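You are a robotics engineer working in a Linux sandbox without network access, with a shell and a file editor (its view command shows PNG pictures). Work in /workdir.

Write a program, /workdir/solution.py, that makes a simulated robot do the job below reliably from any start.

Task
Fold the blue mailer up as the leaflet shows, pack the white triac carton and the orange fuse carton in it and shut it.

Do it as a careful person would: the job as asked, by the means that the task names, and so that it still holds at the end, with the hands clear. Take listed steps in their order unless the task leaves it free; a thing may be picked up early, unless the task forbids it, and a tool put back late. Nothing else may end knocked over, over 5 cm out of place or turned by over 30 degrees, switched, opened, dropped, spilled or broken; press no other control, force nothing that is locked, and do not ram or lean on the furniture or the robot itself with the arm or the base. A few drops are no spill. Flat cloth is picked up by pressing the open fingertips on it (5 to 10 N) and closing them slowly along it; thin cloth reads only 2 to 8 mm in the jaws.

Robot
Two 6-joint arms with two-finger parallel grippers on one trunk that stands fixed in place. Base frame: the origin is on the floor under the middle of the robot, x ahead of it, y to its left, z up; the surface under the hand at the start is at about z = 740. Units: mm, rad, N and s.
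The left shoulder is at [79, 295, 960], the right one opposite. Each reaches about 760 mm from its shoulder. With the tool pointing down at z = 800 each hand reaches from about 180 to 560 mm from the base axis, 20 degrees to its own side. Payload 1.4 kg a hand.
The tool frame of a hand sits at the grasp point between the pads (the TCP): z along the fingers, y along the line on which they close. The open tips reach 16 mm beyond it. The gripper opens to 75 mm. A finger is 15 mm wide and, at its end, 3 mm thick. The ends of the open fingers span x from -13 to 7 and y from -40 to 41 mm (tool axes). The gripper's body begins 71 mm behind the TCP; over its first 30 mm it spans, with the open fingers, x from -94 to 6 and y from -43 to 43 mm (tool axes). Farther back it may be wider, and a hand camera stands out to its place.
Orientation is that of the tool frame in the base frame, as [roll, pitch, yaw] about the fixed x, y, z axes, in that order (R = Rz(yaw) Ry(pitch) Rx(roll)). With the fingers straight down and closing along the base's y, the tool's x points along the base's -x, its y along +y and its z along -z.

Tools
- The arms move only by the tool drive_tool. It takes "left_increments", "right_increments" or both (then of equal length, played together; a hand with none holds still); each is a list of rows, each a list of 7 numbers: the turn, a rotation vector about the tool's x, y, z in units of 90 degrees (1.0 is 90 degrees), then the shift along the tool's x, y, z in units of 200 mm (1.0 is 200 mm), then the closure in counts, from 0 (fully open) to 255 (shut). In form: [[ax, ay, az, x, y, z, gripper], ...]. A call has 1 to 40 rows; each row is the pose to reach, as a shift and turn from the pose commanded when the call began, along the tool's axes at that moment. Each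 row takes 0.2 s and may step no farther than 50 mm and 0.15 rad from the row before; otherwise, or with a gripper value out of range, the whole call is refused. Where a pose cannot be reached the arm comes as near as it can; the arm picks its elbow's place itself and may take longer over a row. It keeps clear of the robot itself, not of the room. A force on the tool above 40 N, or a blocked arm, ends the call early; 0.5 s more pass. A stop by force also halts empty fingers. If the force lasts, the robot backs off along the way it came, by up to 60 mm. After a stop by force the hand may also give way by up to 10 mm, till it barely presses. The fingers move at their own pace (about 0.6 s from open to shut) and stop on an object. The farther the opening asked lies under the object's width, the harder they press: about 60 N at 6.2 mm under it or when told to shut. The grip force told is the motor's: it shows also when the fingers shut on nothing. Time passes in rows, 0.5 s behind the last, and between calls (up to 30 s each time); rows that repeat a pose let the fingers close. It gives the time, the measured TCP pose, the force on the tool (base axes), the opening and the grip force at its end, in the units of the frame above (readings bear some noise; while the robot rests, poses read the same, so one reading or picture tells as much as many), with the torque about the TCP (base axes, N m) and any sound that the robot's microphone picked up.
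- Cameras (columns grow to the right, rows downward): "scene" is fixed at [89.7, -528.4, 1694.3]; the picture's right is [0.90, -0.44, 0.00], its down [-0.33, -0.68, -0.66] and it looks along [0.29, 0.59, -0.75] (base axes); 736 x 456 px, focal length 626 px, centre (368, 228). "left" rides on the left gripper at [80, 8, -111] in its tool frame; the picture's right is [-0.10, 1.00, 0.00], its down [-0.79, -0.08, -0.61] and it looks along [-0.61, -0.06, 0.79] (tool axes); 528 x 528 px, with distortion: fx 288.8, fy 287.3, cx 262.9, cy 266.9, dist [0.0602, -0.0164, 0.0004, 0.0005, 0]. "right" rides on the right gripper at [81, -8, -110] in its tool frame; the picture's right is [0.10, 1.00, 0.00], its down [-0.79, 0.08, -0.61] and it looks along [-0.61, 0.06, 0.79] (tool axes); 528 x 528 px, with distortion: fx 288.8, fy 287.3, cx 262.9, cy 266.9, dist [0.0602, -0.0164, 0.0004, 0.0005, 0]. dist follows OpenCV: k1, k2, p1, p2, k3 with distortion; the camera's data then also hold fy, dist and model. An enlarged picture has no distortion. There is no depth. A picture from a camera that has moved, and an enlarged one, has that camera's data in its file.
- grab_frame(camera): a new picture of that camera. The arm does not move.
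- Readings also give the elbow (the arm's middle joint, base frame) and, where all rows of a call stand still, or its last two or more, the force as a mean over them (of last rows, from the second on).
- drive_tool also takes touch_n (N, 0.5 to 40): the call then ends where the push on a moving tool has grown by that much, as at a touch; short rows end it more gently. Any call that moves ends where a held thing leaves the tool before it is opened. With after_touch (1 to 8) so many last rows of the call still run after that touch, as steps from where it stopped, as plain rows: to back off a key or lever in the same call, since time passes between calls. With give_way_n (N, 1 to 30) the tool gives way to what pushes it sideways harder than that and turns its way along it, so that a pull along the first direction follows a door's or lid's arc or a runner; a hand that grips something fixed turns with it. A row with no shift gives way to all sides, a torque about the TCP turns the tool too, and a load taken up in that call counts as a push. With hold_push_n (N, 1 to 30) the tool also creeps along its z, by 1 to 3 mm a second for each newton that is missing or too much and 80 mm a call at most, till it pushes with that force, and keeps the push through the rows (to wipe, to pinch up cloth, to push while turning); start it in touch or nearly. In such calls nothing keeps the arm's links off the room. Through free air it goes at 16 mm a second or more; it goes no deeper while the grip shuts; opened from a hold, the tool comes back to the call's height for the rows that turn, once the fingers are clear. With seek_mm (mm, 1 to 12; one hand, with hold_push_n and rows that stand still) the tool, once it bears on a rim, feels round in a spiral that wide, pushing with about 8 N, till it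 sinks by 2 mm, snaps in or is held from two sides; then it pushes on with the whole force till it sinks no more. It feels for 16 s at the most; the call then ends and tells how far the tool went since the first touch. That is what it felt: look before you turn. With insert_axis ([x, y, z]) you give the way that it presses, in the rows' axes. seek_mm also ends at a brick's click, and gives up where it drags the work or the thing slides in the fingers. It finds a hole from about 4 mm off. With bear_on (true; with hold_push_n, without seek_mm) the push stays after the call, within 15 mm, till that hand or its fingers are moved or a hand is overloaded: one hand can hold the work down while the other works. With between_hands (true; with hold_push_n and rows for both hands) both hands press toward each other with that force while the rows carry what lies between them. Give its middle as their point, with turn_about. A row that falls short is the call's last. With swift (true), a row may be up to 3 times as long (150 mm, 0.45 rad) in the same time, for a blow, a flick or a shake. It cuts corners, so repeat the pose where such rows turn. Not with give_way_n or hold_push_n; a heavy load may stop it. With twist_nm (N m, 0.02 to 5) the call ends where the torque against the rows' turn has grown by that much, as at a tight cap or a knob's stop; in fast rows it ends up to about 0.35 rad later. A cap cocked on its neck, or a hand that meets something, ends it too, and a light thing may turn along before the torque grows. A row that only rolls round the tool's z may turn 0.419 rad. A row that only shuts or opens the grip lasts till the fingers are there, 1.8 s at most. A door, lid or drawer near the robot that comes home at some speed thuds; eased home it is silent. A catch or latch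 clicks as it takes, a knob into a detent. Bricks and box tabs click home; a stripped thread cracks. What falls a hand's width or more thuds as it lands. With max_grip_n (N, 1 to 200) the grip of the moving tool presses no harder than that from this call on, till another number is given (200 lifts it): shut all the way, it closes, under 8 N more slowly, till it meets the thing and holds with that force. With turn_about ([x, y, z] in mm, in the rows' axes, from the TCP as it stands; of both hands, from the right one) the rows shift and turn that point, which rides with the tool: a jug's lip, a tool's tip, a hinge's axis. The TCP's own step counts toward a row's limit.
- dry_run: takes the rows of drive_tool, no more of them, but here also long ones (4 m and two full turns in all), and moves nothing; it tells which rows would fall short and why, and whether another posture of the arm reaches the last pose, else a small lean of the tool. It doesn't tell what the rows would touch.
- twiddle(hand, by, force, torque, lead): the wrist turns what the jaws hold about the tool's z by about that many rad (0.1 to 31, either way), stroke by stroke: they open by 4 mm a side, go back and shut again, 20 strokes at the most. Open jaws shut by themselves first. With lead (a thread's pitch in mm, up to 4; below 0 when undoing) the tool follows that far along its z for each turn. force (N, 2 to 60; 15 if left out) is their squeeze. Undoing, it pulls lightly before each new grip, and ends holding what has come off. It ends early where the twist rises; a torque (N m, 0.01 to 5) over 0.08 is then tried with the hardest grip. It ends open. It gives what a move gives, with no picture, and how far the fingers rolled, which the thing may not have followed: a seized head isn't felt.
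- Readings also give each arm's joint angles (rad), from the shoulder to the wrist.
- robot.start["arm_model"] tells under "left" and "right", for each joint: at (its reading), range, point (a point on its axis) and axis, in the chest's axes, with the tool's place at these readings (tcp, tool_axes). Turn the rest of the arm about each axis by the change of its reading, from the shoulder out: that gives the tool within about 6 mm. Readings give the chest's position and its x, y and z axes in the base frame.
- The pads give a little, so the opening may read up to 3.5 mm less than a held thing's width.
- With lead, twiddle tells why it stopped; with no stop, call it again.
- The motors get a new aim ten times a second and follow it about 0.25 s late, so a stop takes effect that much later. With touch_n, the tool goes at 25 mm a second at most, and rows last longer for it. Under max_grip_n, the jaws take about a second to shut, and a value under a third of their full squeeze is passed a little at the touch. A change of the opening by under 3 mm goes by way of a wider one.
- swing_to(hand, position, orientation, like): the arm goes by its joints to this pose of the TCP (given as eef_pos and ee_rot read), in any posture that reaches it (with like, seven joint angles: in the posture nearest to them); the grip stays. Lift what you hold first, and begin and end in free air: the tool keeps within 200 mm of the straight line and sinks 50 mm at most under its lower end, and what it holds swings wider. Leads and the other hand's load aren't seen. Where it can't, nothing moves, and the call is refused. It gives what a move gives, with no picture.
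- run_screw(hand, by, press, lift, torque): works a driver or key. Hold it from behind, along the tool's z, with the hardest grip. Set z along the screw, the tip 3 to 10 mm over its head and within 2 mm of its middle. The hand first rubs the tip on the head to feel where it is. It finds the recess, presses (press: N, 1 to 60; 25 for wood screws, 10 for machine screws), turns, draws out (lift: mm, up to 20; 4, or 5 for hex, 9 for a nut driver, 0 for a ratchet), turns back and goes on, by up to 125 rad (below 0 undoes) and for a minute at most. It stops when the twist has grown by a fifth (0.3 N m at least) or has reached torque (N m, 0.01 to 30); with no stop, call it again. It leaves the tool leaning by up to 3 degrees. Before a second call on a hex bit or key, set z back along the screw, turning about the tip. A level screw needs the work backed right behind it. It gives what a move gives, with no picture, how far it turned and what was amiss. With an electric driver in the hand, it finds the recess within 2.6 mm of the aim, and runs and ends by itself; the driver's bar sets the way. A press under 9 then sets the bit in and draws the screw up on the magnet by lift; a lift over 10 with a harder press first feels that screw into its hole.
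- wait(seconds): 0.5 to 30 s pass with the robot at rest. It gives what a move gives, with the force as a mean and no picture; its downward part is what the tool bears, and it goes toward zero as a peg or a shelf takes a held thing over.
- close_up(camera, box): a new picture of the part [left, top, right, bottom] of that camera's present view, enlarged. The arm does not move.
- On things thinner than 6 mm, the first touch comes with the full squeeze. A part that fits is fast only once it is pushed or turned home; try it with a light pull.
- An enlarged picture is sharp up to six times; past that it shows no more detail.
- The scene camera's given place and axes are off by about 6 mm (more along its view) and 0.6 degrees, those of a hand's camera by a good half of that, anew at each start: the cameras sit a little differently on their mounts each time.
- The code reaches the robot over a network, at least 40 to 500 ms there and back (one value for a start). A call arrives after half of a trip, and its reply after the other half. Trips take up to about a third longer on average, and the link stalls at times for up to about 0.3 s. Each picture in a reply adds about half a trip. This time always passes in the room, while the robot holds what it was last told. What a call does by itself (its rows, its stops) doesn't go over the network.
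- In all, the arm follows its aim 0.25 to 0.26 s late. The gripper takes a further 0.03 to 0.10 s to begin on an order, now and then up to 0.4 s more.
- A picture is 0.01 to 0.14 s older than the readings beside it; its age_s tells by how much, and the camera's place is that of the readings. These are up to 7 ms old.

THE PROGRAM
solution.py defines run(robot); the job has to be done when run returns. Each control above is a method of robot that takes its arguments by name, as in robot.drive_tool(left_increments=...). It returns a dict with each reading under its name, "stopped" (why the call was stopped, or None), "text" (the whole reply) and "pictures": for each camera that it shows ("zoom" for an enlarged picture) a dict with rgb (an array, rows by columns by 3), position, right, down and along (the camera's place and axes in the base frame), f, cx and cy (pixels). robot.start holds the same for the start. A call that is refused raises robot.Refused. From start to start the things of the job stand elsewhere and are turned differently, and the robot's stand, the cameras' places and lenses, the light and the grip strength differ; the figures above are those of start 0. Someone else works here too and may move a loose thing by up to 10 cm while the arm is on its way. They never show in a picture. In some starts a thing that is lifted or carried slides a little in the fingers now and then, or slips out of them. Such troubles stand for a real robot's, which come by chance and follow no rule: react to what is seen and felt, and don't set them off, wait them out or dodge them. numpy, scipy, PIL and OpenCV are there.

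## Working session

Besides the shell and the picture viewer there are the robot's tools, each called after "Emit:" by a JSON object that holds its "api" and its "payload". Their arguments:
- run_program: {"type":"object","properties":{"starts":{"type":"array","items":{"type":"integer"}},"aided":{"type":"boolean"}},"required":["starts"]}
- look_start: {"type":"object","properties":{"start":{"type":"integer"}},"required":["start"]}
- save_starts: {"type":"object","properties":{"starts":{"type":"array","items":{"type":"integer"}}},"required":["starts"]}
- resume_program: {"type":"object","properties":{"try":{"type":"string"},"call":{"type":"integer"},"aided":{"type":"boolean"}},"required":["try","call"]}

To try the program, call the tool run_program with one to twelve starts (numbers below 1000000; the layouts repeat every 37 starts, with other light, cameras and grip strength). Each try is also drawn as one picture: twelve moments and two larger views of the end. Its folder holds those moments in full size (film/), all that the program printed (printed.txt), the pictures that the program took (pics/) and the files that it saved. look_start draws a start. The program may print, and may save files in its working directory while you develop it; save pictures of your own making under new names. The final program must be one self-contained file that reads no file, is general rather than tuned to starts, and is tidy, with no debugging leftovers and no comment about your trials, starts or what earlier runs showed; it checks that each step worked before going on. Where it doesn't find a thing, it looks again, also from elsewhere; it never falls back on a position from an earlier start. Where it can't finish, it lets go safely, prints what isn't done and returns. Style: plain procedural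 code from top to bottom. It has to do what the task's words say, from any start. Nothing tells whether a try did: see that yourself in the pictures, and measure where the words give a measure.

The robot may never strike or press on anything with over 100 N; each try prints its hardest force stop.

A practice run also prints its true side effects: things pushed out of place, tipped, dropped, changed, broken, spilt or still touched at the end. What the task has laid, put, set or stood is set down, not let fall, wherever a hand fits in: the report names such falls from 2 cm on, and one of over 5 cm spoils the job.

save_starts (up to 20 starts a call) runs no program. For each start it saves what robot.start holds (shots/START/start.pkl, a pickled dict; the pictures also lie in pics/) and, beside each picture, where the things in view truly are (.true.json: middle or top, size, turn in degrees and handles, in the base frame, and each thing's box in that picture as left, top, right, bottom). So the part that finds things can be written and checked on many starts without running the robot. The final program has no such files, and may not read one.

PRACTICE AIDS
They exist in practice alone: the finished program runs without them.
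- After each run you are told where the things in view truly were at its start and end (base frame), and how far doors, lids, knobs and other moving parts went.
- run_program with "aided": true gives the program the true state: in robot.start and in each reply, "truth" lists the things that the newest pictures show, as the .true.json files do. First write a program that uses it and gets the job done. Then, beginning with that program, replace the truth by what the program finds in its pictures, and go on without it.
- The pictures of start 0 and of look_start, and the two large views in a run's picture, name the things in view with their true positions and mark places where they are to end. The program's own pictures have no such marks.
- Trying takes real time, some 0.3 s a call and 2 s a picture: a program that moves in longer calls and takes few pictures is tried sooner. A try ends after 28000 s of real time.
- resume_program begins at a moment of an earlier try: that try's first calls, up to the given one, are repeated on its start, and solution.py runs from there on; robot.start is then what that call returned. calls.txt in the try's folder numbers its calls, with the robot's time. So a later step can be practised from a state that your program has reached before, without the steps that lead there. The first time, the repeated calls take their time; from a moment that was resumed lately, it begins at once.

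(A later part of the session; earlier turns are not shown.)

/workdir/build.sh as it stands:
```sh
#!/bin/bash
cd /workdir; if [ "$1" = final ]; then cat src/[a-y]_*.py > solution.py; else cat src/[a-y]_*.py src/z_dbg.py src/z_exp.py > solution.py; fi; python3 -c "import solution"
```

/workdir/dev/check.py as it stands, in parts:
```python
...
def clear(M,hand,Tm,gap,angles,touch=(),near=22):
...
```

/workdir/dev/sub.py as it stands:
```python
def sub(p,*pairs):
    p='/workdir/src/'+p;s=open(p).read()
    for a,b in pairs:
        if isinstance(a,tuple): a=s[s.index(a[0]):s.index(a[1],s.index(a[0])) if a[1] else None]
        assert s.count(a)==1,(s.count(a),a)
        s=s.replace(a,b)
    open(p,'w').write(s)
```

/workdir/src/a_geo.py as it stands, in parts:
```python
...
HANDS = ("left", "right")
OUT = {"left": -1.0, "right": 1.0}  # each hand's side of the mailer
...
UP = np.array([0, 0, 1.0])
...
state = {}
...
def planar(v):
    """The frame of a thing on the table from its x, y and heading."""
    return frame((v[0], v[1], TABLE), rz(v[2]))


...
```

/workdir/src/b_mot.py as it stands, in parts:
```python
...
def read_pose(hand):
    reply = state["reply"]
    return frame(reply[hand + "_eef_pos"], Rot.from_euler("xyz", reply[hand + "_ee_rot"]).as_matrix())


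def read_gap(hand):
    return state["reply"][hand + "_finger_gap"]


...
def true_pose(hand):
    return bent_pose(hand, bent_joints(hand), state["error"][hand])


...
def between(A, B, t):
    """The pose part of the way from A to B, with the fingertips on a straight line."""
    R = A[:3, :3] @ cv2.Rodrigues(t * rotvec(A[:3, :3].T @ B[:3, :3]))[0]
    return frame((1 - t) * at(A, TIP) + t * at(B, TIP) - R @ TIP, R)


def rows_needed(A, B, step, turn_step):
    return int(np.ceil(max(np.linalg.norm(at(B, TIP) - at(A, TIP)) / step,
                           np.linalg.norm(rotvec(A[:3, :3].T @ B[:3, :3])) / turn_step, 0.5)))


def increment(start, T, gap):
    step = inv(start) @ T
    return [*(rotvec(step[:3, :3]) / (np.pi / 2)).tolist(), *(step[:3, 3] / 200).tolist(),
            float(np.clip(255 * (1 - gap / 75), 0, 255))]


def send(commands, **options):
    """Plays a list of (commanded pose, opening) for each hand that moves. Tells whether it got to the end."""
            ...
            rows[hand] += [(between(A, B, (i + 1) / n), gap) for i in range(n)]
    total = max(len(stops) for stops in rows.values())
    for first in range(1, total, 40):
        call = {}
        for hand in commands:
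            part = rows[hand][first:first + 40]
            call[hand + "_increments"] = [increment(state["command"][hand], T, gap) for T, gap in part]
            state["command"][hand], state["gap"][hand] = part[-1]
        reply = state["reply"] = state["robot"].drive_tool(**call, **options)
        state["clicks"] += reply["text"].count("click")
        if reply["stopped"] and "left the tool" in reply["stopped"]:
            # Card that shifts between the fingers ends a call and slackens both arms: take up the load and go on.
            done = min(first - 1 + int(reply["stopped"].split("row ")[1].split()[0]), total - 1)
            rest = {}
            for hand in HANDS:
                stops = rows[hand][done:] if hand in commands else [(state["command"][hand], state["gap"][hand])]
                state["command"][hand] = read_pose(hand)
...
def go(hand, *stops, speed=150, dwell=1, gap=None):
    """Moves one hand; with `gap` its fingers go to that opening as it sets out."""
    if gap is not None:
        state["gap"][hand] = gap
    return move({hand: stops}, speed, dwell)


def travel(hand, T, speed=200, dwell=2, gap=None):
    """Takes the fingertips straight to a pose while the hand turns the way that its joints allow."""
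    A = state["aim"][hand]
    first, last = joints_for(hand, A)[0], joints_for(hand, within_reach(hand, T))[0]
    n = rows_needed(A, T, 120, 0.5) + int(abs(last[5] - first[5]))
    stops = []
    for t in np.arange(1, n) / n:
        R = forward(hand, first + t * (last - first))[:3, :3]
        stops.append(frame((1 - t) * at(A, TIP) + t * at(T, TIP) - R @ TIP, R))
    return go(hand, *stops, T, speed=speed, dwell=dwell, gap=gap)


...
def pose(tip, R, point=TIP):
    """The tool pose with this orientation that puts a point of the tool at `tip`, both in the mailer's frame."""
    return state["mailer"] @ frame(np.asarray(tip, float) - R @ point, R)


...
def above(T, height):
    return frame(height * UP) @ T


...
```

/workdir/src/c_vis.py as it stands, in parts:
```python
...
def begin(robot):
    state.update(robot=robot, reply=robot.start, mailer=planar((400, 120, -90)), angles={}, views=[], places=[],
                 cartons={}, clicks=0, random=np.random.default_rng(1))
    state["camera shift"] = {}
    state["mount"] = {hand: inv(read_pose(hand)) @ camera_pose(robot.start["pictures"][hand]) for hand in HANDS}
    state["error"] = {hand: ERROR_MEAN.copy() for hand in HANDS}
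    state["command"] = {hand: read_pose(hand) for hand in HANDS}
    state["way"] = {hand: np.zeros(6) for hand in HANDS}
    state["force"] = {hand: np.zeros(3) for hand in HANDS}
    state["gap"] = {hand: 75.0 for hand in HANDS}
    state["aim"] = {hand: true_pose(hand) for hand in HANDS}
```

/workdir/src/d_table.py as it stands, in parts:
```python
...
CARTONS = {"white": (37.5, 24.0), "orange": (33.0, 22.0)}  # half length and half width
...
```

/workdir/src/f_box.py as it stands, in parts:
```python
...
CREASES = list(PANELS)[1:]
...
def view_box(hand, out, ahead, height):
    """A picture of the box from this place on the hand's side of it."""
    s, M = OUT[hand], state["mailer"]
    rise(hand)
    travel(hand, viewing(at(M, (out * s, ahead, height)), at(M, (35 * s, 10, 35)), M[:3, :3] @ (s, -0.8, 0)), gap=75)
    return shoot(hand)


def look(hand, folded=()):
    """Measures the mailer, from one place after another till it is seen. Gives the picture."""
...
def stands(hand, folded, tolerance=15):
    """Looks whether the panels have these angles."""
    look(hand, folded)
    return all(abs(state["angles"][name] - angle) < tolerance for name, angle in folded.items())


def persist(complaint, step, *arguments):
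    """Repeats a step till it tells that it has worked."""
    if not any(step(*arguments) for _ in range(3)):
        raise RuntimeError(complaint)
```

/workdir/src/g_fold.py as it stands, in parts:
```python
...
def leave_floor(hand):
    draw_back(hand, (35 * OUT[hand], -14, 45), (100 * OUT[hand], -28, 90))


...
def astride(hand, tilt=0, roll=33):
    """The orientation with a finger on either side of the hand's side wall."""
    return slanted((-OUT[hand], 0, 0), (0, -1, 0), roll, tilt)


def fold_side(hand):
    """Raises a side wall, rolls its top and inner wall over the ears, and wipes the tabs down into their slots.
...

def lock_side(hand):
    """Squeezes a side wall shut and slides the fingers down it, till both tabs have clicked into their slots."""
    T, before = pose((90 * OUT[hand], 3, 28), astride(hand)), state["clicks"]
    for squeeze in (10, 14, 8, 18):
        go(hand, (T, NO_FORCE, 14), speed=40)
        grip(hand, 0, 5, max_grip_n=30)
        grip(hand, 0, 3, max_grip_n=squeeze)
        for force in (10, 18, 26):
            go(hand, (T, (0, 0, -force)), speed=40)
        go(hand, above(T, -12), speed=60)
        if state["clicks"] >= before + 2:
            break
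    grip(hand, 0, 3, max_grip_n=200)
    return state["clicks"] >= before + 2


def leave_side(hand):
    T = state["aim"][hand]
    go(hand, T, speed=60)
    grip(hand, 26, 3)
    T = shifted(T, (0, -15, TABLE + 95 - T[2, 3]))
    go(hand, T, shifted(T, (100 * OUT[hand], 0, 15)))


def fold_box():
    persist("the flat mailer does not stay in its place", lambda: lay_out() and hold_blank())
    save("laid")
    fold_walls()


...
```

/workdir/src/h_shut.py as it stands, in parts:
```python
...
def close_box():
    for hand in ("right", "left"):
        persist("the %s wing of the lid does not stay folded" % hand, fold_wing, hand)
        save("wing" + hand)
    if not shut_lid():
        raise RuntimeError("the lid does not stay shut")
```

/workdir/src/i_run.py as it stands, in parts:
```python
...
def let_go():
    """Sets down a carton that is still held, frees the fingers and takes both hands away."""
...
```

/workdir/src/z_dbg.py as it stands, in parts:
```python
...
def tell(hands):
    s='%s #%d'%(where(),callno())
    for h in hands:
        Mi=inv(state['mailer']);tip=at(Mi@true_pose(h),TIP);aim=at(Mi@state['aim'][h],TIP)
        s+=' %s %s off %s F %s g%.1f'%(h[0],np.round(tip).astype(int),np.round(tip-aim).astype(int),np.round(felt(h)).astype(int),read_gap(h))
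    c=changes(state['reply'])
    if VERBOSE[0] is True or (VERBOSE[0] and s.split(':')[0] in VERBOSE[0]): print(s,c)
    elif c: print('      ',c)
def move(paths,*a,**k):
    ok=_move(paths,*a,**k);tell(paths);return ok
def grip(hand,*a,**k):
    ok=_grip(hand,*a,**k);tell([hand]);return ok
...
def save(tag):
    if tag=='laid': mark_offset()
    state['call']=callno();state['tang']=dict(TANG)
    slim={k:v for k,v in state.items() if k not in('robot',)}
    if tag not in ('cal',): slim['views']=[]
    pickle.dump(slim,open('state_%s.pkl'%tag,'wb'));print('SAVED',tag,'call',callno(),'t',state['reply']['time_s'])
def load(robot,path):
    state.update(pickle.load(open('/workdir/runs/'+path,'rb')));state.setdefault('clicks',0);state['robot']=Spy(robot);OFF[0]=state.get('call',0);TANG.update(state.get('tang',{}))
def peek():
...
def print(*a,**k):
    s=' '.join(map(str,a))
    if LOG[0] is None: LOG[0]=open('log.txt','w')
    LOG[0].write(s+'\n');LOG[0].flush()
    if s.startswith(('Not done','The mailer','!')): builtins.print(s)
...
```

```bash
cd /workdir; python3 - <<'EOF'
exec(open('dev/sub.py').read())
sub('b_mot.py',(("        reply = state[\"reply\"] = state[\"robot\"].drive_tool(**call, **options)","def move(paths"),'''        before, command = {hand: read_pose(hand) for hand in HANDS}, dict(state["command"])
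        reply = state["reply"] = state["robot"].drive_tool(**call, **options)
        state["clicks"] += reply["text"].count("click")
        short = [hand for hand in commands if "short by" in reply["text"] and hand + " hand out of" in reply["text"]]
        for hand in HANDS if reply["stopped"] else short:
            state["command"][hand] = read_pose(hand) if hand in commands else before[hand]
            state["adrift"].add(hand)
        if reply["stopped"] and "left the tool" in reply["stopped"]:
            # Card that shifts between the fingers ends a call and slackens both arms: take up the load and go on.
            done = min(first - 1 + int(reply["stopped"].split("row ")[1].split()[0]), total - 1)
            rest = {hand: rows[hand][done:] if hand in commands else [(command[hand], state["gap"][hand])] for hand in HANDS}
            return send({hand: [(between(state["command"][hand], stops[0][0], t), stops[0][1]) for t in (0.3, 0.6)] + stops
                         for hand, stops in rest.items()}, **options)
        if reply["stopped"] or short:
            for hand in HANDS if reply["stopped"] else short:
                state["aim"][hand], state["force"][hand] = true_pose(hand), np.zeros(3)
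            return False
    return True


def settle_command(hand):
    """A stop leaves the commanded pose known only roughly; in free air, an absolute move makes it exact again."""
    T = state["command"][hand]
    try:
        state["reply"] = state["robot"].swing_to(
            hand=hand, position=T[:3, 3].tolist(), orientation=Rot.from_matrix(T[:3, :3]).as_euler("xyz").tolist(),
            like=state["reply"][hand + "_joint angles"])
        state["adrift"].discard(hand)
    except state["robot"].Refused:
        pass


'''),
('''    A = state["aim"][hand]
    first, last''','''    if hand in state["adrift"]:
        settle_command(hand)
    A = state["aim"][hand]
    first, last'''))
sub('c_vis.py',("cartons={}, clicks=0,","cartons={}, clicks=0, adrift=set(),"))
sub('z_dbg.py',("state.setdefault('clicks',0);","state.setdefault('clicks',0);state.setdefault('adrift',set());"),
("g%.1f'%(h[0],","g%.1f/%.0f'%(h[0],"),("astype(int),read_gap(h))","astype(int),read_gap(h),state['reply'][h+'_finger_force'])"))
sub('g_fold.py',(("def lock_side","def leave_side"),'''def lock_side(hand):
    """Squeezes a side wall shut and slides the fingers down it, till both tabs have clicked into their slots."""
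    before = state["clicks"]

    def stop(roll=33, force=0):
        return pose((90 * OUT[hand], 3, 30), astride(hand, 0, roll), (-3, 0, 8)), -force * UP

    for squeeze in (10, 14, 8, 18):
        go(hand, stop(), speed=40)
        grip(hand, 0, 5, max_grip_n=30)
        grip(hand, 13, 2)
        grip(hand, 0, 6, max_grip_n=squeeze)
        for stops in ([stop(33, 10)], [stop(33, 18)], [stop(43, 20), stop(25, 22), stop(33, 24)]):
            if state["clicks"] < before + 2:
                go(hand, *stops, speed=50)
        go(hand, above(stop()[0], -12), speed=60)
        if state["clicks"] >= before + 2:
            break
        grip(hand, 14, 2)
    grip(hand, 0, 3, max_grip_n=200)
    go(hand, (state["aim"][hand], -22 * UP), speed=60)
    return state["clicks"] >= before + 2


'''))
EOF
cat > src/z_exp.py <<'EOF'
_lock=lock_side
def lock_side(hand):
    save('prelock'+hand);return _lock(hand)
def run(robot):
    load(robot,'053_start0/state_earsright.pkl')
    for hand in ("right", "left"):
        if hand=='left': persist("the %s ears do not stay folded" % hand, fold_ears, hand);save("ears" + hand)
        print('! side',hand,fold_side(hand))
        state["angles"].update({hand + " outer": 90, hand + " top": 85, hand + " inner": 95})
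        if hand == "right":
            leave_floor("left")
            look("left")
            save("side")
    for hand in HANDS:
        leave_side(hand)
    for hand in HANDS:
        print('! stands',stands(hand, {hand + " outer": 90}))
    save('box')
EOF
./build.sh
```

```text
(no output)
```

Emit:
{"api": "resume_program", "payload": {"try": "053_start0", "call": 253, "aided": true}}

```text
start 0: the program ran to its end; ended at 702 s after 93 calls; force stops 1, the hardest at 41 N; side effects: none; picture: runs/056_start0/film.png
truly, at the start (base frame, mm): blue mailer middle [379.0, 131.0, 741.0], turned -107.0 degrees; blue mailer inside top [383.0, 130.0, 743.0], turned -107.0 degrees; orange fuse carton middle [470.0, -114.0, 749.0], turned -42.0 degrees; blue mailer left front ear middle [331.0, 266.0, 741.0], turned to -0.0 degrees (shut 90.0, open 0.0); cartridge fuse middle [369.0, -580.0, 751.0], turned -90.0 degrees; blue mailer front wall middle [296.0, 157.0, 741.0], turned to 0.0 degrees (shut 90.0, open 0.0); cartridge fuse middle [413.0, -580.0, 751.0], turned -90.0 degrees; fuse rest middle [390.0, -580.0, 745.0], turned -90.0 degrees; scrap tray middle [335.0, -405.0, 751.0], turned -90.0 degrees; blue mailer left outer wall middle [415.0, 250.0, 741.0], turned to -0.0 degrees (shut 90.0, open 0.0); blue mailer left wall top middle [425.0, 282.0, 741.0], turned to 0.0 degrees (shut 90.0, open 0.0); ring choke middle [365.0, -650.0, 746.0], turned -90.0 degrees; blue mailer left inner wall middle [435.0, 314.0, 741.0], turned to 0.0 degrees (shut 90.0, open 0.0); blue mailer left back ear middle [495.0, 216.0, 741.0], turned to 0.0 degrees (shut 90.0, open 0.0); ring choke middle [425.0, -650.0, 746.0], turned -90.0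 degrees; blue mailer back wall middle [462.0, 106.0, 741.0], turned to -0.0 degrees (shut 90.0, open 0.0)
truly, at the end (base frame, mm): blue mailer middle [406.0, 127.0, 741.0], turned -90.0 degrees; white triac carton middle [548.0, -181.0, 749.0], turned 14.0 degrees; blue mailer inside top [410.0, 127.0, 743.0], turned -90.0 degrees; orange fuse carton middle [508.0, -111.0, 749.0], turned 23.0 degrees; blue mailer left lid wing middle [471.0, 231.0, 858.0], turned to 0.2 degrees (shut 90.0, open 0.0); blue mailer right lid wing middle [470.0, 22.0, 858.0], turned to 1.1 degrees (shut 90.0, open 0.0); blue mailer left wall top middle [406.0, 217.0, 803.0], turned to 81.2 degrees (shut 90.0, open 0.0); blue mailer right wall top middle [405.0, 36.0, 803.0], turned to 81.1 degrees (shut 90.0, open 0.0); blue mailer left outer wall middle [406.0, 220.0, 772.0], turned to 89.6 degrees (shut 90.0, open 0.0); blue mailer right outer wall middle [405.0, 33.0, 772.0], turned to 89.6 degrees (shut 90.0, open 0.0); blue mailer left front ear middle [373.0, 217.0, 772.0], turned to 89.5 degrees (shut 90.0, open 0.0); blue mailer right front ear middle [372.0, 37.0, 772.0], turned to 89.5 degrees (shut 90.0, open 0.0); blue mailer left inner wall middle [406.0, 213.0, 774.0], turned to 98.0 degrees (shut 90.0, open 0.0); blue mailer right inner wall middle [405.0, 40.0, 774.0], turned to 98.2 degrees (shut 90.0, open 0.0); blue mailer left back ear middle [440.0, 217.0, 772.0], turned to 89.5 degrees (shut 90.0, open 0.0); blue mailer right back ear middle [439.0, 36.0, 772.0], turned to 89.5 degrees (shut 90.0, open 0.0)
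truly, parts that move: blue mailer left front ear turns from 90 (shut) to 0 (open) degrees: -0 at the start, -26.3 to 156.1 on the way, 89.5 at the end; blue mailer front wall turns from 90 (shut) to 0 (open) degrees: 0 at the start, 0 to 145.8 on the way, 86 at the end; blue mailer left outer wall turns from 90 (shut) to 0 (open) degrees: -0 at the start, -0 to 90.4 on the way, 89.6 at the end; blue mailer left wall top turns from 90 (shut) to 0 (open) degrees: 0 at the start, 0 to 98.4 on the way, 81.2 at the end; blue mailer left inner wall turns from 90 (shut) to 0 (open) degrees: 0 at the start, 0 to 111.4 on the way, 98 at the end; blue mailer left back ear turns from 90 (shut) to 0 (open) degrees: 0 at the start, -27.8 to 150.6 on the way, 89.5 at the end; blue mailer back wall turns from 90 (shut) to 0 (open) degrees: -0 at the start, -0 to 92.4 on the way, 85.8 at the end; blue mailer right outer wall turns from 90 (shut) to 0 (open) degrees: -0 at the start, -0 to 90.4 on the way, 89.6 at the end
! side right True
! side left True
! stands True
! stands True
```

```bash
cd /workdir; d=$(ls -dt runs/*/ | head -1); echo $d; sed -n '/fold_side.*g28/,$p' $d/log.txt | cut -c1-170
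```

```text
runs/056_start0/
```

```bash
cd /workdir; d=runs/056_start0; sed -n '12,$p' $d/log.txt | cut -c1-170
```

```text
fold_side:1542 #265 r [77 -5 64] off [ 2 -5 -6] F [ 0  0 -1] g66.4/0 Rinner=12 Rtop=84
fold_side:1546 #266 r [81 -5 46] off [ 7 -5 -7] F [ 1  0 -2] g62.5/0 Rinner=19 Rtop=98
fold_side:1546 #267 r [72 -4 33] off [-1 -4 -7] F [ 1 -1  0] g54.5/0 Rinner=27
fold_side:1546 #268 r [77 -2 28] off [-1 -2 -2] F [1 0 0] g40.3/0 Rinner=41
fold_side:1546 #269 r [83 -1 26] off [-1 -1  0] F [0 0 0] g27.9/2 Rinner=56
   NOTE #270 ['stopped in row 2 (right hand): the held thing left the tool; the commanded pose is now the measured one']
fold_side:1546 #271 r [89 -1 27] off [ 1 -1  1] F [0 0 0] g16.7/6 Rinner=90 Rtop=79
SAVED prelockright call 271 t 571.6
lock_side:1558 #272 r [90  0 27] off [ 0 -4  6] F [ 0  2 -3] g16.7/6 
lock_side:1559 #273 r [93  0 27] off [ 3 -4  6] F [-1  2 -3] g8.8/28 back=87 Rinner=110 Rtop=70
lock_side:1560 #274 r [92 -1 27] off [ 2 -4  6] F [-1  2 -3] g12.8/0 
lock_side:1561 #275 r [93 -1 27] off [ 3 -4  6] F [-1  2 -3] g8.6/28 Rinner=112 Rtop=68
lock_side:1564 #276 r [93 -2 25] off [ 3 -5  4] F [ -1   2 -12] g8.6/28 
lock_side:1564 #277 r [94 -3 23] off [ 4 -6  2] F [ -1   2 -20] g8.6/27 
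   NOTE #278 ['heard: click, click']
lock_side:1564 #278 r [96 -6 16] off [  6 -10  -4] F [  0   1 -24] g8.8/29 Rinner=101 Rtop=80
lock_side:1565 #279 r [94  2 22] off [ 4 -1 13] F [-2  3 -6] g8.8/29 
lock_side:1569 #280 r [94  2 22] off [ 4 -2 13] F [-2  3 -6] g8.8/29 
lock_side:1570 #281 r [98 -5 12] off [ 8 -9  3] F [ -1   2 -26] g8.8/29 
! side right True
draw_back:1300 #282 l [-163   -8   96] off [0 0 2] F [ 1  1 -2] g0.0/47 
view_box:1225 #283 l [-165   -6  112] off [-2  1  2] F [ 1  1 -3] g0.0/46 
view_box:1226 #285 l [-103  -71  185] off [-1 -2  2] F [ 1  2 -3] g75.1/0 
  MEASURE #286 l True moved [ 0.3 -4.3  0.8] {} err [ 1.5  2.5 -0.4]
stand_by:1219 #287 l [-220  -21  130] off [ 0 -1  0] F [0 0 1] g75.1/0 blue[398, 124, 741, -89, 0]
SAVED side call 287 t 597.2
fold_ear:1465 #288 l [-167  104   49] off [0 0 2] F [0 0 0] g0.0/45 
fold_ear:1466 #289 l [-116  104   22] off [1 0 0] F [0 0 0] g0.0/45 
fold_ear:1467 #290 l [-60  34  23] off [-2  1 -1] F [1 1 1] g0.0/46 LbackE=151
fold_ear:1469 #291 l [-115   21   24] off [0 0 0] F [0 0 0] g0.0/46 LbackE=85
fold_ear:1470 #292 l [-148   19   68] off [ 2 -2 -2] F [-1 -1  1] g0.0/45 
fold_ear:1465 #293 l [-170  -91   46] off [ 2  0 -2] F [-2 -1  2] g0.0/45 
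fold_ear:1466 #294 l [-118  -92   22] off [ 3 -2  0] F [-4 -2  4] g0.0/46 
fold_ear:1467 #295 l [-57 -35  22] off [ 3 -5 -2] F [-2 -1  2] g0.0/45 LfrontE=156
fold_ear:1469 #296 l [-115  -18   24] off [-1  3 -1] F [0 0 0] g0.0/46 LfrontE=88
fold_ear:1470 #297 l [-151  -20   70] off [-2  1  0] F [ 1  1 -1] g0.0/46 
view_box:1225 #298 l [-150  -21  111] off [-1  0  1] F [0 0 0] g0.0/46 
view_box:1226 #299 l [-104  -70  183] off [-2  0  1] F [ 0  0 -1] g74.5/0 
  MEASURE #300 l True moved [ 1.  -0.   0.3] {} err [ 2.5  2.4 -0.1]
stand_by:1219 #301 l [-219  -21  129] off [ 1 -1 -1] F [ 0 -1  2] g74.5/0 
  EAR left back 85 84.9
  EAR left front 90 88.0
SAVED earsleft call 301 t 630.8
scoop:1320 #302 l [-211   -7   64] off [ 1  2 -1] F [-1 -1  2] g59.6/0 
scoop:1323 #303 l [-204  -10   11] off [1 0 0] F [0 0 0] g59.6/0 
scoop:1324 #304 l [-193  -10    3] off [-1  0  0] F [ 4  0 -2] g59.8/2 
scoop:1325 #305 l [-192  -10   11] off [-1 -1  0] F [ 4  0 -1] g59.9/1 Louter=2
scoop:1326 #306 l [-191   -9   12] off [0 0 0] F [3 0 2] g59.9/1 Ltop=2
scoop:1329 #307 l [-188   -4   36] off [-1  1  0] F [2 0 1] g59.8/1 Linner=4 Louter=8 Ltop=5
fold_side:1534 #308 l [-75   1 113] off [ 2  1 -1] F [1 0 0] g30.4/0 LbackE=89 Louter=88
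fold_side:1536 #309 l [-161   -1   63] off [-1 -1 -2] F [ 1  1 -1] g24.5/0 LbackE=85 Linner=1 Louter=41 Ltop=1
fold_side:1538 #310 l [-210   -2   62] off [ 2 -2 -1] F [-1 -1  2] g30.4/0 
fold_side:1539 #311 l [-121   -1  101] off [ 2 -1  0] F [ 2  1 -2] g66.2/0 LbackE=90 LfrontE=90 Linner=5 Louter=90 Ltop=6
fold_side:1541 #312 l [-88  -7  90] off [ 7 -7 -6] F [ 1 -2  0] g66.2/0 Linner=13 Ltop=39
fold_side:1542 #313 l [-76  -7  64] off [-2 -7 -7] F [ 0 -1  2] g66.2/0 Linner=12 Ltop=84
fold_side:1546 #314 l [-79  -8  47] off [-5 -8 -7] F [-1 -1  1] g62.3/0 Linner=18 Ltop=98
fold_side:1546 #315 l [-72  -6  34] off [ 1 -6 -6] F [-1 -2  2] g54.4/0 Linner=27
fold_side:1546 #316 l [-79  -3  27] off [-1 -3 -3] F [-1 -2  2] g37.6/1 blue[400, 125, 741, -89, 0] Linner=45
fold_side:1546 #317 l [-84  -3  25] off [ 0 -3 -1] F [ 0  1 -1] g27.7/1 Linner=57
   NOTE #318 ['stopped in row 2 (left hand): the held thing left the tool; the commanded pose is now the measured one']
fold_side:1546 #319 l [-89  -2  26] off [-1 -2  0] F [ 0  0 -1] g16.4/9 Linner=93 Ltop=76
SAVED prelockleft call 319 t 664.5
   NOTE #320 ['stopped in row 2 (left hand): the held thing left the tool; the commanded pose is now the measured one']
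lock_side:1558 #321 l [-91   1  22] off [-1 -3  1] F [ 0  2 -2] g16.0/1 blue[404, 127, 742, -90, 0] Linner=98 Ltop=74
lock_side:1559 #322 l [-94   0  22] off [-4 -3  1] F [ 1  3 -4] g8.8/28 Linner=110 Ltop=70
lock_side:1560 #323 l [-93   3  24] off [-3  0  3] F [ 1  3 -4] g12.8/0 Linner=108
lock_side:1561 #324 l [-94   4  24] off [-4  0  3] F [ 1  2 -4] g8.8/20 Linner=111
lock_side:1564 #325 l [-93   2  22] off [-3 -2  1] F [  1   2 -13] g8.8/20 
lock_side:1564 #326 l [-94   0  20] off [-4 -4 -1] F [  1   1 -20] g8.8/19 
   NOTE #327 ["left hand out of reach, approached as far as the arm can: row 2 (row 2: the arm would meet the robot's body; short by 19.0 mm and 0.035 rad)"]
lock_side:1564 #327 l [-95  -2  18] off [0 0 0] F [ 0  2 -5] g8.8/20 
   NOTE #328 ['heard: click, click']
lock_side:1565 #328 l [-95  -2  11] off [-5 -5  3] F [ 1  4 -8] g9.4/22 Linner=99 Ltop=81
lock_side:1569 #329 l [-95  -2  11] off [-5 -5  2] F [ 1  4 -8] g8.6/61 
   NOTE #330 ["left hand out of reach, approached as far as the arm can: row 1 (row 1: the arm would meet the robot's body; short by 7.0 mm and 0.017 rad)"]
lock_side:1570 #330 l [-95  -4  10] off [0 0 0] F [ 0 -2  4] g8.6/60 
! side left True
leave_side:1576 #331 l [-96  -3  10] off [0 1 0] F [0 0 1] g8.6/60 
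   NOTE #332 ['stopped in row 1 (left hand): the force on the tool passed its limit at 41 N (the readings are from after the stop); the commanded pose is now the mea']
leave_side:1577 #332 l [-97  -6   6] off [0 0 0] F [ 0 -1  4] g25.6/0 blue[406, 127, 742, -90, 0] Rtop=81
leave_side:1579 #333 l [-196  -23   89] off [ 0 -5 -6] F [0 0 2] g25.6/0 
leave_side:1576 #334 r [86  5 22] off [-1 -1  0] F [ 0  0 -1] g8.5/60 
leave_side:1577 #335 r [86  5 22] off [-2 -1  0] F [ 0  0 -1] g25.6/0 Rinner=98
leave_side:1579 #336 r [189 -10  95] off [ 1  0 -1] F [0 0 1] g25.6/0 
view_box:1225 #337 l [-196  -24  104] off [-1 -5 -6] F [0 1 1] g25.6/0 
view_box:1226 #339 l [-102  -69  183] off [0 1 0] F [ 0 -1  1] g74.5/0 
       white[548, -181, 749, 14, 0]
  MEASURE #340 l True moved [ 7.7  1.8 -1.3] {'Louter': 90} err [ 2.8  2.2 -0.4]
stand_by:1219 #341 l [-219  -22  128] off [ 1 -2 -2] F [-1  0  2] g74.5/0 
! stands True
view_box:1225 #342 r [191 -13 108] off [ 1  0 -2] F [0 0 1] g25.6/0 
view_box:1226 #344 r [102 -72 181] off [ 0 -2 -2] F [0 0 1] g75.1/0 
  MEASURE #345 r True moved [ 0.   4.6 -0.4] {'Router': 90} err [-1.9  2.3 -0.7]
stand_by:1219 #346 r [220 -22 129] off [ 0 -2 -1] F [ 1 -1  2] g75.1/0 
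! stands True
SAVED box call 346 t 702.0
```

```bash
cd /workdir; cat dev/dry2.py; python3 dev/dry2.py "[(398,124,-89),(364,128,-88)]" | tail -40
```

```text
import os;os.environ['OMP_NUM_THREADS']=os.environ['OPENBLAS_NUM_THREADS']='1'
import sys,pickle,glob
C={};exec(open('/workdir/dev/check.py').read(),C)
exec(''.join(open(f).read() for f in sorted(glob.glob('/workdir/src/[a-y]_*.py'))))
np.set_printoptions(precision=0,suppress=True,linewidth=170)
REC={};FREE=('view_box','travel','rise','look','stand_by','carry_in','set_down','cartons_inside','draw_back','rest','look_at')
def chain():
    f=sys._getframe(2);out=[]
    while f and f.f_code.co_name not in('dry','<module>'): out.append((f.f_code.co_name,f.f_lineno));f=f.f_back
    return [o for o in out if o[0] not in('go','move')]
def move(paths,speed=150,dwell=1):
    ch=chain();free=ch[0][0] in FREE;tag=' '.join(n for n,l in ch[2::-1])+' '+''.join(h[0] for h in paths)+(':%d'%ch[0][1])+' '+str(sum(v>0 for v in state['angles'].values()))
    rows={}
    for h,stops in paths.items():
        T=state['aim'][h];rows[h]=[]
        for s in stops:
            G0=s[0] if isinstance(s,tuple) else s;G=within_reach(h,G0);n=rows_needed(T,G,25,0.2)
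            lean=np.degrees(np.linalg.norm(rotvec((inv(G)@G0)[:3,:3])))
            if lean>3 and not(ch[0][0]=='travel' and s is not stops[-1]): REC.setdefault(tag,{})['lean']=-lean
            if isinstance(s,tuple) and len(s)>2: state['gap'][h]=s[2]
            rows[h]+=[between(T,G,(i+1)/n) for i in range(n)];T=G
    for k in range(max(map(len,rows.values()))):
        ps=[];R=REC.setdefault(tag,{})
        for h in HANDS:
            if h in rows: state['aim'][h]=rows[h][min(k,len(rows[h])-1)]
            o,p,q=C['clear'](state['mailer'],h,inv(state['mailer'])@state['aim'][h],round(state['gap'][h]),state['angles'] if free else {},());ps.append(p)
            if h in rows:
                for n,v in o.items():
                    if n=='joint': v+=4
                    if free and (n.split('-')[0]!='finger' or ch[0][0] not in('draw_back','set_down')) or n=='joint' or 'guard' in n: R[n]=min(R.get(n,99),v)
        R['arms']=min(R.get('arms',99),C['apart'](*ps)+4)
    return True
def grip(h,gap,*a,**k): state['gap'][h]=gap;state['clicks']+=2
_tp=true_pose
def true_pose(h): return state['aim'][h] if 'aim' in state else _tp(h)
def read_gap(h): return state['gap'][h]
def pinching(h): return True
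state_clicks=0
def holds(n): state['gap']['right']=48;return True
def shoot(h): return None
def pause(s): pass
def save(t): pass
def measure(pic,expected): state['angles']={**dict.fromkeys(CREASES,0),**state['angles'],**expected};return True
def ear_angle(*a): return 85
def lay_out(): return True
def fit_blank(pic,seen): return seen,None
def shoot(h): return {'pose':np.eye(4)}
def cartons_inside():
    view_box("right", 150, -110, 260);state['n']=state.get('n',0)+1;return list(CARTONS)[:state['n']]
def find_carton(pic,name,*a): return state['cartons'][name]
def dry(fn,place,limit=7):
    class R: pass
    r=R();r.start=pickle.load(open('/workdir/shots/0/start.pkl','rb'));state.clear();begin(r);state['mailer']=planar(place);REC.clear()
    state['cartons']={'white':planar((517,-114,22)),'orange':planar((359,-254,9))}
    fn()
    for t,R in REC.items():
        bad=sorted((v,k) for k,v in R.items() if v<limit)
        if bad: print(t,'|',' '.join('%s %.0f'%(k,v) for v,k in bad[:3]))
def whole():
    rest('left');rest('right');fold_box();pack();close_box();let_go()
if __name__=='__main__':
    for p in eval(sys.argv[1]): print(p);dry(whole,p)
(398, 124, -89)
(364, 128, -88)
<genexpr> fold_front scoop r:1329 0 | rails-guard -4
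close_box shut_lid pinch_and_turn l:1696 14 | lean -4
whole close_box shut_lid l:1777 14 | lean -6
```

```bash
cd /workdir; cat dev/check.py; cat dev/dry.py | head -30; grep -l "robot's body" runs/*/printed.txt runs/*/log.txt 2>/dev/null
```

```text
import os;os.environ['OMP_NUM_THREADS']=os.environ['OPENBLAS_NUM_THREADS']='1'
# offline reach / clearance checker (development only)
exec(open('/workdir/dev/geo.py').read())
from scipy.spatial.distance import cdist
np.set_printoptions(precision=0,suppress=True,linewidth=170)
TIP=np.array([1.5,0,16.])
def seg(a,b,r=0,step=7):
    a,b=np.array(a,float),np.array(b,float);n=max(2,int(np.linalg.norm(b-a)/step)+1)
    return [(*(a+(b-a)*t),r) for t in np.linspace(0,1,n)]
def poly(P,r=0): return [p for a,b in zip(P,P[1:]) for p in seg(a,b,r)]
_G={}
def gripper(gap):
    if gap in _G: return _G[gap]
    f=[]
    for s in (-1,1):
        g=gap/2
        for line in ([(7,0,16),(7,0,-63)],[(7,1.8,16),(7,7,-13),(7,23.3,-52),(7,23.3,-63)],
                     [(-4,0,16),(-43,2,-25),(-72,2,-45),(-94,2,-51),(-94,2,-63)],[(-4,1.8,16),(-12,7,-13),(-30,23,-52),(-94,12,-58)],[(-43,6,-25),(-30,23,-52)]):
            f+=poly([(x,s*(g+y),z) for x,y,z in line])
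    b=[]
    for z in (-63,-87): b+=poly([(6,-43,z),(6,43,z),(-95,43,z),(-95,-43,z),(6,-43,z)])
    b+=seg((-44,0,-100),(-44,0,-166),29,15)
    c=seg((-16,0,-120),(70,0,-120),9,12)+[(86,0,-120,24)]
    _G[gap]=(np.array(f),np.array(b),np.array(c));return _G[gap]
def body(hand,T,gap):
    q,m=joints_for(hand,T);fr=arm_frames(hand,q)
    parts={}
    for n,p in zip(('finger','rails','cam'),gripper(gap)): parts[n]=np.c_[at(T,p[:,:3]),p[:,3]]
    parts['wrist']=np.array(seg(at(fr[3],(235,0,250)),at(fr[3],(310,0,250)),31,15)+seg(at(fr[3],(300,0,250)),at(fr[3],(265,0,324)),30,15)+seg(at(fr[2],(265,0,324)),at(fr[2],(20,0,324)),33,25))
    G=at(T,(-44,0,-70));S=[at(fr[1],(20,0,0)),at(fr[2],(20,0,264)),at(fr[3],(265,0,324)),at(fr[4],(265,0,250)),G]
    global CAPS;CAPS=np.array([p for a,b in zip(S,S[1:]) for p in seg(a,b,76,20)]+seg(G,T[:3,3],48,15))
    return parts,q,m
def poly_dist(P,outline):
    O=np.array(outline,float);A,B=O,np.roll(O,-1,0);d=B-A
    t=np.clip(((P[:,None,:2]-A)*d).sum(-1)/np.maximum((d*d).sum(-1),1e-9),0,1)
    e=np.linalg.norm(P[:,None,:2]-A-t[...,None]*d,axis=-1).min(1)
    y=P[:,None,1];cross=((A[:,1]>y)!=(B[:,1]>y))&(P[:,None,0]<A[:,0]+(y-A[:,1])*d[:,0]/np.where(d[:,1]==0,1e-9,d[:,1]))
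    e[cross.sum(1)%2==1]=0
    return np.hypot(e,np.maximum(np.abs(P[:,2]-CARD/2)-CARD/2,0))
def short(n): return n.replace('left ','L').replace('right ','R').replace(' ','')
_F={}
BOX={n:(np.min(p[3],0),np.max(p[3],0)) for n,p in PANELS.items()}
def frames_for(angles):
    key=tuple(sorted(angles.items()))
    if key not in _F:
        W=about((0,56.5,1.45),(1,0,0),-angles.get('tilt',0));_F[key]={k:inv(W@v) for k,v in panel_frames(angles).items()}
    return _F[key]
_C={}
def against_panels(pn,Q,r,tipish,fr,touch,out):
    for n,Fi in fr.items():
        if n not in touch and abs(Fi[2,2]-1)<1e-6 and abs(Fi[2,3])<1e-6: continue
        L=at(Fi,Q);lo,hi=BOX[n]
        rough=np.sqrt((np.maximum(np.maximum(lo-L[:,:2],L[:,:2]-hi),0)**2).sum(1)+np.maximum(np.abs(L[:,2]-CARD/2)-CARD/2,0)**2)-r
        if n in touch and pn=='finger': rough=np.where(tipish,99,rough)
        m=rough<min(45,rough.min()+15)
        if not m.any(): continue
        out[pn+'-'+short(n)]=(poly_dist(L[m],PANELS[n][3])-r[m]).min()+(6 if n in touch and pn=='finger' else 0)
def clear(M,hand,Tm,gap,angles,touch=(),near=22):
    T=M@Tm;parts,q,m=body(hand,T,gap);out={'joint':m*100};caps=CAPS
    fr=frames_for(angles);Mi=inv(M);key=(np.round(Tm,3).tobytes(),gap,id(fr),tuple(touch));known=key in _C
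    if len(_C)>5000: _C.clear();known=False
    own=_C.setdefault(key,{})
    for pn,P in parts.items():
        Q=at(Mi,P[:,:3]);r=P[:,3]
        tipish=(gripper(gap)[0][:,2]>16-near) if pn=='finger' else np.zeros(len(P),bool)
        if pn=='wrist': against_panels(pn,Q,r,tipish,fr,touch,out)
        elif not known: against_panels(pn,Q,r,tipish,fr,touch,own)
        out[pn+'-table']=np.where(tipish,99,Q[:,2]-r-3).min()
        dx=P[:,0]-165;dz=P[:,2]-858
        out[pn+'-guard']=(np.where((dx>0)&(dz>0),np.hypot(dx,dz),np.maximum(dx,dz))-r*0.7).min()
    parts['caps']=caps;out.update(own)
    return out,parts,q
def apart(pa,pb):
    def d(A,B): return (cdist(A[:,:3],B[:,:3])-A[:,None,3]-B[None,:,3]).min()
    A=np.vstack([v for k,v in pa.items() if k!='caps'])[::2];B=np.vstack([v for k,v in pb.items() if k!='caps'])[::2]
    return min(d(A,B)-10,d(pa['caps'],pb['caps']))
def tool(hand,tip,out,front,spin,point=TIP):
    s=-SIDE[hand]
    z=-unit((s*np.tan(np.radians(out)),-np.tan(np.radians(front)),1))
    e=np.array([s*np.sin(np.radians(spin)),-np.cos(np.radians(spin)),0]);x=unit(e-z*(e@z))
    R=np.array([x,np.cross(z,x),z]).T
    return frame(np.asarray(tip,float)-R@point,R)
PLACES=[frame((cx,cy,740),rz(yaw)) for cx,cy,yaw in ((370,70,-90),(392,70,-90),(370,135,-90),(392,135,-90))]
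def worst(hands,angles,places=PLACES):
    """hands: list of (hand,Tm,gap,touch)"""
    W={}
    for M in places:
        ps=[]
        for hand,Tm,gap,touch in hands:
            o,p,q=clear(M,hand,Tm,gap,angles,touch);ps.append(p)
            for k,v in o.items(): W[hand[0]+':'+k]=min(W.get(hand[0]+':'+k,999),v)
        if len(ps)==2: W['arms']=min(W.get('arms',999),apart(*ps))
    return sorted(W.items(),key=lambda kv:kv[1])
def report(tag,hands,angles,n=3):
    print('%-14s'%tag,'  '.join('%s %.0f'%kv for kv in worst(hands,angles)[:n]))
def on(panel,x,y,angles,off=0):
    return at(panel_frames(angles)[panel],(x,y,-off))
def search(make,angles,x0,spread=(12,12,25),n=120,cap=18,pull=0.03,seed=0):
    rng=np.random.default_rng(seed);x0=np.array(x0,float)
    def f(x):
        v=np.array([k[1] for k in worst(make(x),angles)]);return -np.log(np.exp(-np.minimum(v,cap+15)/3).sum()+np.exp(-cap/3))*3-pull*np.linalg.norm(x-x0)
    x,b=x0,f(x0)
    for i in range(n):
        y=x+rng.normal(0,1,len(x))*spread*(1-i/n*0.85);v=f(y)
        if v>b: x,b=y,v
    return np.round(x)
import os;os.environ['OMP_NUM_THREADS']=os.environ['OPENBLAS_NUM_THREADS']='1'
# offline: plays stage functions with perfect arms, reports joint margin, arm distance, guard and panel clearances per tag
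import sys
C={};exec(open('/workdir/dev/check.py').read(),C)
exec(open('/workdir/solution.py').read())
np.set_printoptions(precision=0,suppress=True,linewidth=170)
REC={};ORDER=[];CUR={};ANG={};TOUCH={'left':(),'right':()}
def check_now(moving):
    ps=[]
    for h in HANDS:
        o,p,q=C['clear'](state['mailer'],h,inv(state['mailer'])@state['aim'][h],state['gap'][h],ANG,TOUCH[h]);ps.append(p)
        j=np.r_[q-Q_LOW,Q_HIGH-q]
        if j.min()*100<=o['joint']+1e-6: o['q%d'%(j.argmin()%6)]=o.pop('joint')
        mine=['finger-'+C['short'](n) for n in TOUCH[h]];o={k:v for k,v in o.items() if not (k in mine and v>4.5)}
        for k,v in o.items(): CUR[h[0]+':'+k]=min(CUR.get(h[0]+':'+k,999),v)
    CUR['arms']=min(CUR.get('arms',999),C['apart'](*ps))
def move(speed=150,dwell=1,**paths):
    rows={}
    for h,stops in paths.items():
        stops=stops if isinstance(stops,list) else [stops];T=state['aim'][h];rows[h]=[];g=state['gap'][h]
        for s in stops:
            G=s[0] if isinstance(s,tuple) else s
            r=spread(T,[G],speed*0.2,min(0.12,speed*0.002));T=G
            g1=s[2] if isinstance(s,tuple) and len(s)>2 else g
            rows[h]+=[(x,EXP.get(id(G)) if x is r[-1] else None,round(g+(g1-g)*(i+1)/len(r))) for i,x in enumerate(r)];g=g1
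    n=max(len(r) for r in rows.values())
    for k in range(n):
        ex=None;arc=False
        for h,r in rows.items():
            state['aim'][h],e,state['gap'][h]=r[min(k,len(r)-1)];ex=ex or e;arc=arc or any(x[1] for x in r)
runs/004_start8/printed.txt
runs/009_start8/printed.txt
runs/015_start0/printed.txt
runs/016_start0/printed.txt
runs/018_start0/printed.txt
runs/036_start15/printed.txt
runs/056_start0/log.txt
```

```bash
cd /workdir; cat > dev/z_dry3.py <<'EOF'
ROWS=[]
def chain():
    f=sys._getframe(2);out=[]
    while f and f.f_code.co_name not in('run','<module>'): out.append((f.f_code.co_name,f.f_lineno));f=f.f_back
    return [o for o in out if o[0] not in('go','move','_move','grip','<genexpr>','persist')]
def send(commands,**o):
    ch=chain();tag=' '.join(n for n,l in ch[1::-1])+':%d '%ch[0][1]+''.join(h[0] for h in commands)
    n=max(map(len,commands.values()))
    for k in range(n):
        for h,s in commands.items(): state['command'][h],state['gap'][h]=s[min(k,len(s)-1)]
        now={h:state['command'][h] for h in HANDS}
        if not ROWS or max(rows_needed(ROWS[-1][1][h],now[h],*((8,0.06) if k==n-1 else (45,0.3))) for h in HANDS)>1: ROWS.append((tag,now,dict(state['gap'])))
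    state['clicks']+=2*('max_grip_n' in o and False)
    return True
move=_move;grip=_grip
def true_pose(h,_tp=true_pose): return state['aim'][h] if 'aim' in state else _tp(h)
def read_gap(h): return state['gap'][h]
def pinching(h): return True
def holds(n): state['gap']['right']=48;return True
def pause(s): pass
def save(t): pass
def measure(pic,expected): state['angles']={**dict.fromkeys(CREASES,0),**state['angles'],**expected};return True
def ear_angle(*a): return 85
def lay_out(): return True
def fit_blank(pic,seen): return seen,None
def shoot(h): return {'pose':np.eye(4)}
def cartons_inside():
    view_box("right", 150, -110, 260);state['n']=state.get('n',0)+1;return list(CARTONS)[:state['n']]
def find_carton(pic,name,*a): return state['cartons'][name]
_ls=lock_side
def lock_side(h): _ls(h);return True
def run(robot):
    import re
    for place in DRYPLACES:
        state.clear();begin(robot);state['mailer']=planar(place);ROWS.clear();home=dict(state['command'])
        state['cartons']={'white':planar((517,-114,22)),'orange':planar((359,-254,9))}
        rest('left');rest('right');fold_box();_pack();close_box();let_go()
        print('!',place,len(ROWS));i=0;seen={}
        while i<len(ROWS):
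            n=30
            while True:
                part=ROWS[i:i+n]
                call={h+'_increments':[increment(home[h],r[1][h],r[2][h]) for r in part] for h in HANDS}
                try: text=robot.dry_run(**call)['text'];break
                except robot.Refused as e:
                    n=n*2//3
                    if n<1: print('! refused',e);text='';n=1;break
            if 'every row is in reach' not in text:
                print('RAW',i,[r[0] for r in part][0],text[:700])
                for m in re.finditer(r'row (\d+): ([^;)]*); short by ([\d.]+)',text):
                    k=int(m.group(1))-1
                    if k>0 or i==0: seen.setdefault((part[k][0],m.group(2)),m.group(3))
            i+=max(n-1,1)
        for k,v in seen.items(): print('!  ',k,v)
EOF
(echo "DRYPLACES=[(398,124,-89),(364,128,-88),(412,112,-88)]"; cat dev/z_dry3.py) > src/z_exp.py; ./build.sh
```

```text
(no output)
```

Emit:
{"api": "run_program", "payload": {"starts": [0], "aided": true}}

```text
start 0: the program ran to its end; ended at 9 s after 60 calls; force stops 0; side effects: none; picture: runs/057_start0/film.png
truly, at the start (base frame, mm): blue mailer middle [379.0, 131.0, 741.0], turned -107.0 degrees; blue mailer inside top [383.0, 130.0, 743.0], turned -107.0 degrees; orange fuse carton middle [470.0, -114.0, 749.0], turned -42.0 degrees; blue mailer left front ear middle [331.0, 266.0, 741.0], turned to -0.0 degrees (shut 90.0, open 0.0); cartridge fuse middle [369.0, -580.0, 751.0], turned -90.0 degrees; blue mailer front wall middle [296.0, 157.0, 741.0], turned to 0.0 degrees (shut 90.0, open 0.0); cartridge fuse middle [413.0, -580.0, 751.0], turned -90.0 degrees; fuse rest middle [390.0, -580.0, 745.0], turned -90.0 degrees; scrap tray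 middle [335.0, -405.0, 751.0], turned -90.0 degrees; blue mailer left outer wall middle [415.0, 250.0, 741.0], turned to -0.0 degrees (shut 90.0, open 0.0); blue mailer left wall top middle [425.0, 282.0, 741.0], turned to 0.0 degrees (shut 90.0, open 0.0); ring choke middle [365.0, -650.0, 746.0], turned -90.0 degrees; blue mailer left inner wall middle [435.0, 314.0, 741.0], turned to 0.0 degrees (shut 90.0, open 0.0); blue mailer left back ear middle [495.0, 216.0, 741.0], turned to 0.0 degrees (shut 90.0, open 0.0); ring choke middle [425.0, -650.0, 746.0], turned -90.0 degrees; blue mailer back wall middle [462.0, 106.0, 741.0], turned to -0.0 degrees (shut 90.0, open 0.0)
truly, at the end (base frame, mm): blue mailer middle [379.0, 131.0, 741.0], turned -107.0 degrees; blue mailer inside top [383.0, 130.0, 743.0], turned -107.0 degrees; orange fuse carton middle [470.0, -114.0, 749.0], turned -42.0 degrees; blue mailer left front ear middle [331.0, 266.0, 741.0], turned to -0.0 degrees (shut 90.0, open 0.0); cartridge fuse middle [369.0, -580.0, 751.0], turned -90.0 degrees; blue mailer front wall middle [296.0, 157.0, 741.0], turned to 0.0 degrees (shut 90.0, open 0.0); cartridge fuse middle [413.0, -580.0, 751.0], turned -90.0 degrees; fuse rest middle [390.0, -580.0, 745.0], turned -90.0 degrees; scrap tray middle [335.0, -405.0, 751.0], turned -90.0 degrees; blue mailer left outer wall middle [415.0, 250.0, 741.0], turned to -0.0 degrees (shut 90.0, open 0.0); blue mailer left wall top middle [425.0, 282.0, 741.0], turned to 0.0 degrees (shut 90.0, open 0.0); ring choke middle [365.0, -650.0, 746.0], turned -90.0 degrees; blue mailer left inner wall middle [435.0, 314.0, 741.0], turned to 0.0 degrees (shut 90.0, open 0.0); blue mailer left back ear middle [495.0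, 216.0, 741.0], turned to 0.0 degrees (shut 90.0, open 0.0); ring choke middle [425.0, -650.0, 746.0], turned -90.0 degrees; blue mailer back wall middle [462.0, 106.0, 741.0], turned to -0.0 degrees (shut 90.0, open 0.0)
truly, parts that move: blue mailer left front ear turns from 90 (shut) to 0 (open) degrees: -0 at the start, -0 to -0 on the way, -0 at the end; blue mailer front wall turns from 90 (shut) to 0 (open) degrees: 0 at the start, 0 to 0 on the way, 0 at the end; blue mailer left outer wall turns from 90 (shut) to 0 (open) degrees: -0 at the start, -0 to -0 on the way, -0 at the end; blue mailer left wall top turns from 90 (shut) to 0 (open) degrees: 0 at the start, 0 to 0 on the way, 0 at the end; blue mailer left inner wall turns from 90 (shut) to 0 (open) degrees: 0 at the start, 0 to 0 on the way, 0 at the end; blue mailer left back ear turns from 90 (shut) to 0 (open) degrees: 0 at the start, 0 to 0 on the way, 0 at the end; blue mailer back wall turns from 90 (shut) to 0 (open) degrees: -0 at the start, -0 to -0 on the way, -0 at the end
! (398, 124, -89) 565
! (364, 128, -88) 559
!   ('lock_side lock_side:1564 r', "the arm would meet the robot's body") 7.0
!   ('lock_side lock_side:1564 l', "the arm would meet the robot's body") 16.0
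! (412, 112, -88) 567
```

```bash
cd /workdir; d=$(ls -dt runs/*/ | head -1); echo $d; cut -c1-420 $d/log.txt | head -40
```

```text
runs/057_start0/
! (398, 124, -89) 565
! (364, 128, -88) 559
RAW 174 fold_walls fold_side:1542 r right hand would fall short: row 9, 15, 21, 27 (row 9: the arm would meet the robot's body; short by 7.0 mm and 0.017 rad; another posture of the arm reaches the last pose)
RAW 261 fold_walls fold_side:1538 l left hand would fall short: row 16, 17, 18, 22, 23, 24, 28, 29, 30 (row 16: the arm would meet the robot's body; short by 16.0 mm and 0.052 rad; another posture of the arm reaches the last pose)
RAW 290 lock_side lock_side:1565 l left hand would fall short: row 5, 6, 7, 9, 10, 11 (row 5: the arm would meet the robot's body; short by 16.0 mm and 0.052 rad; another posture of the arm reaches the last pose)
!   ('lock_side lock_side:1564 r', "the arm would meet the robot's body") 7.0
!   ('lock_side lock_side:1564 l', "the arm would meet the robot's body") 16.0
! (412, 112, -88) 567
```

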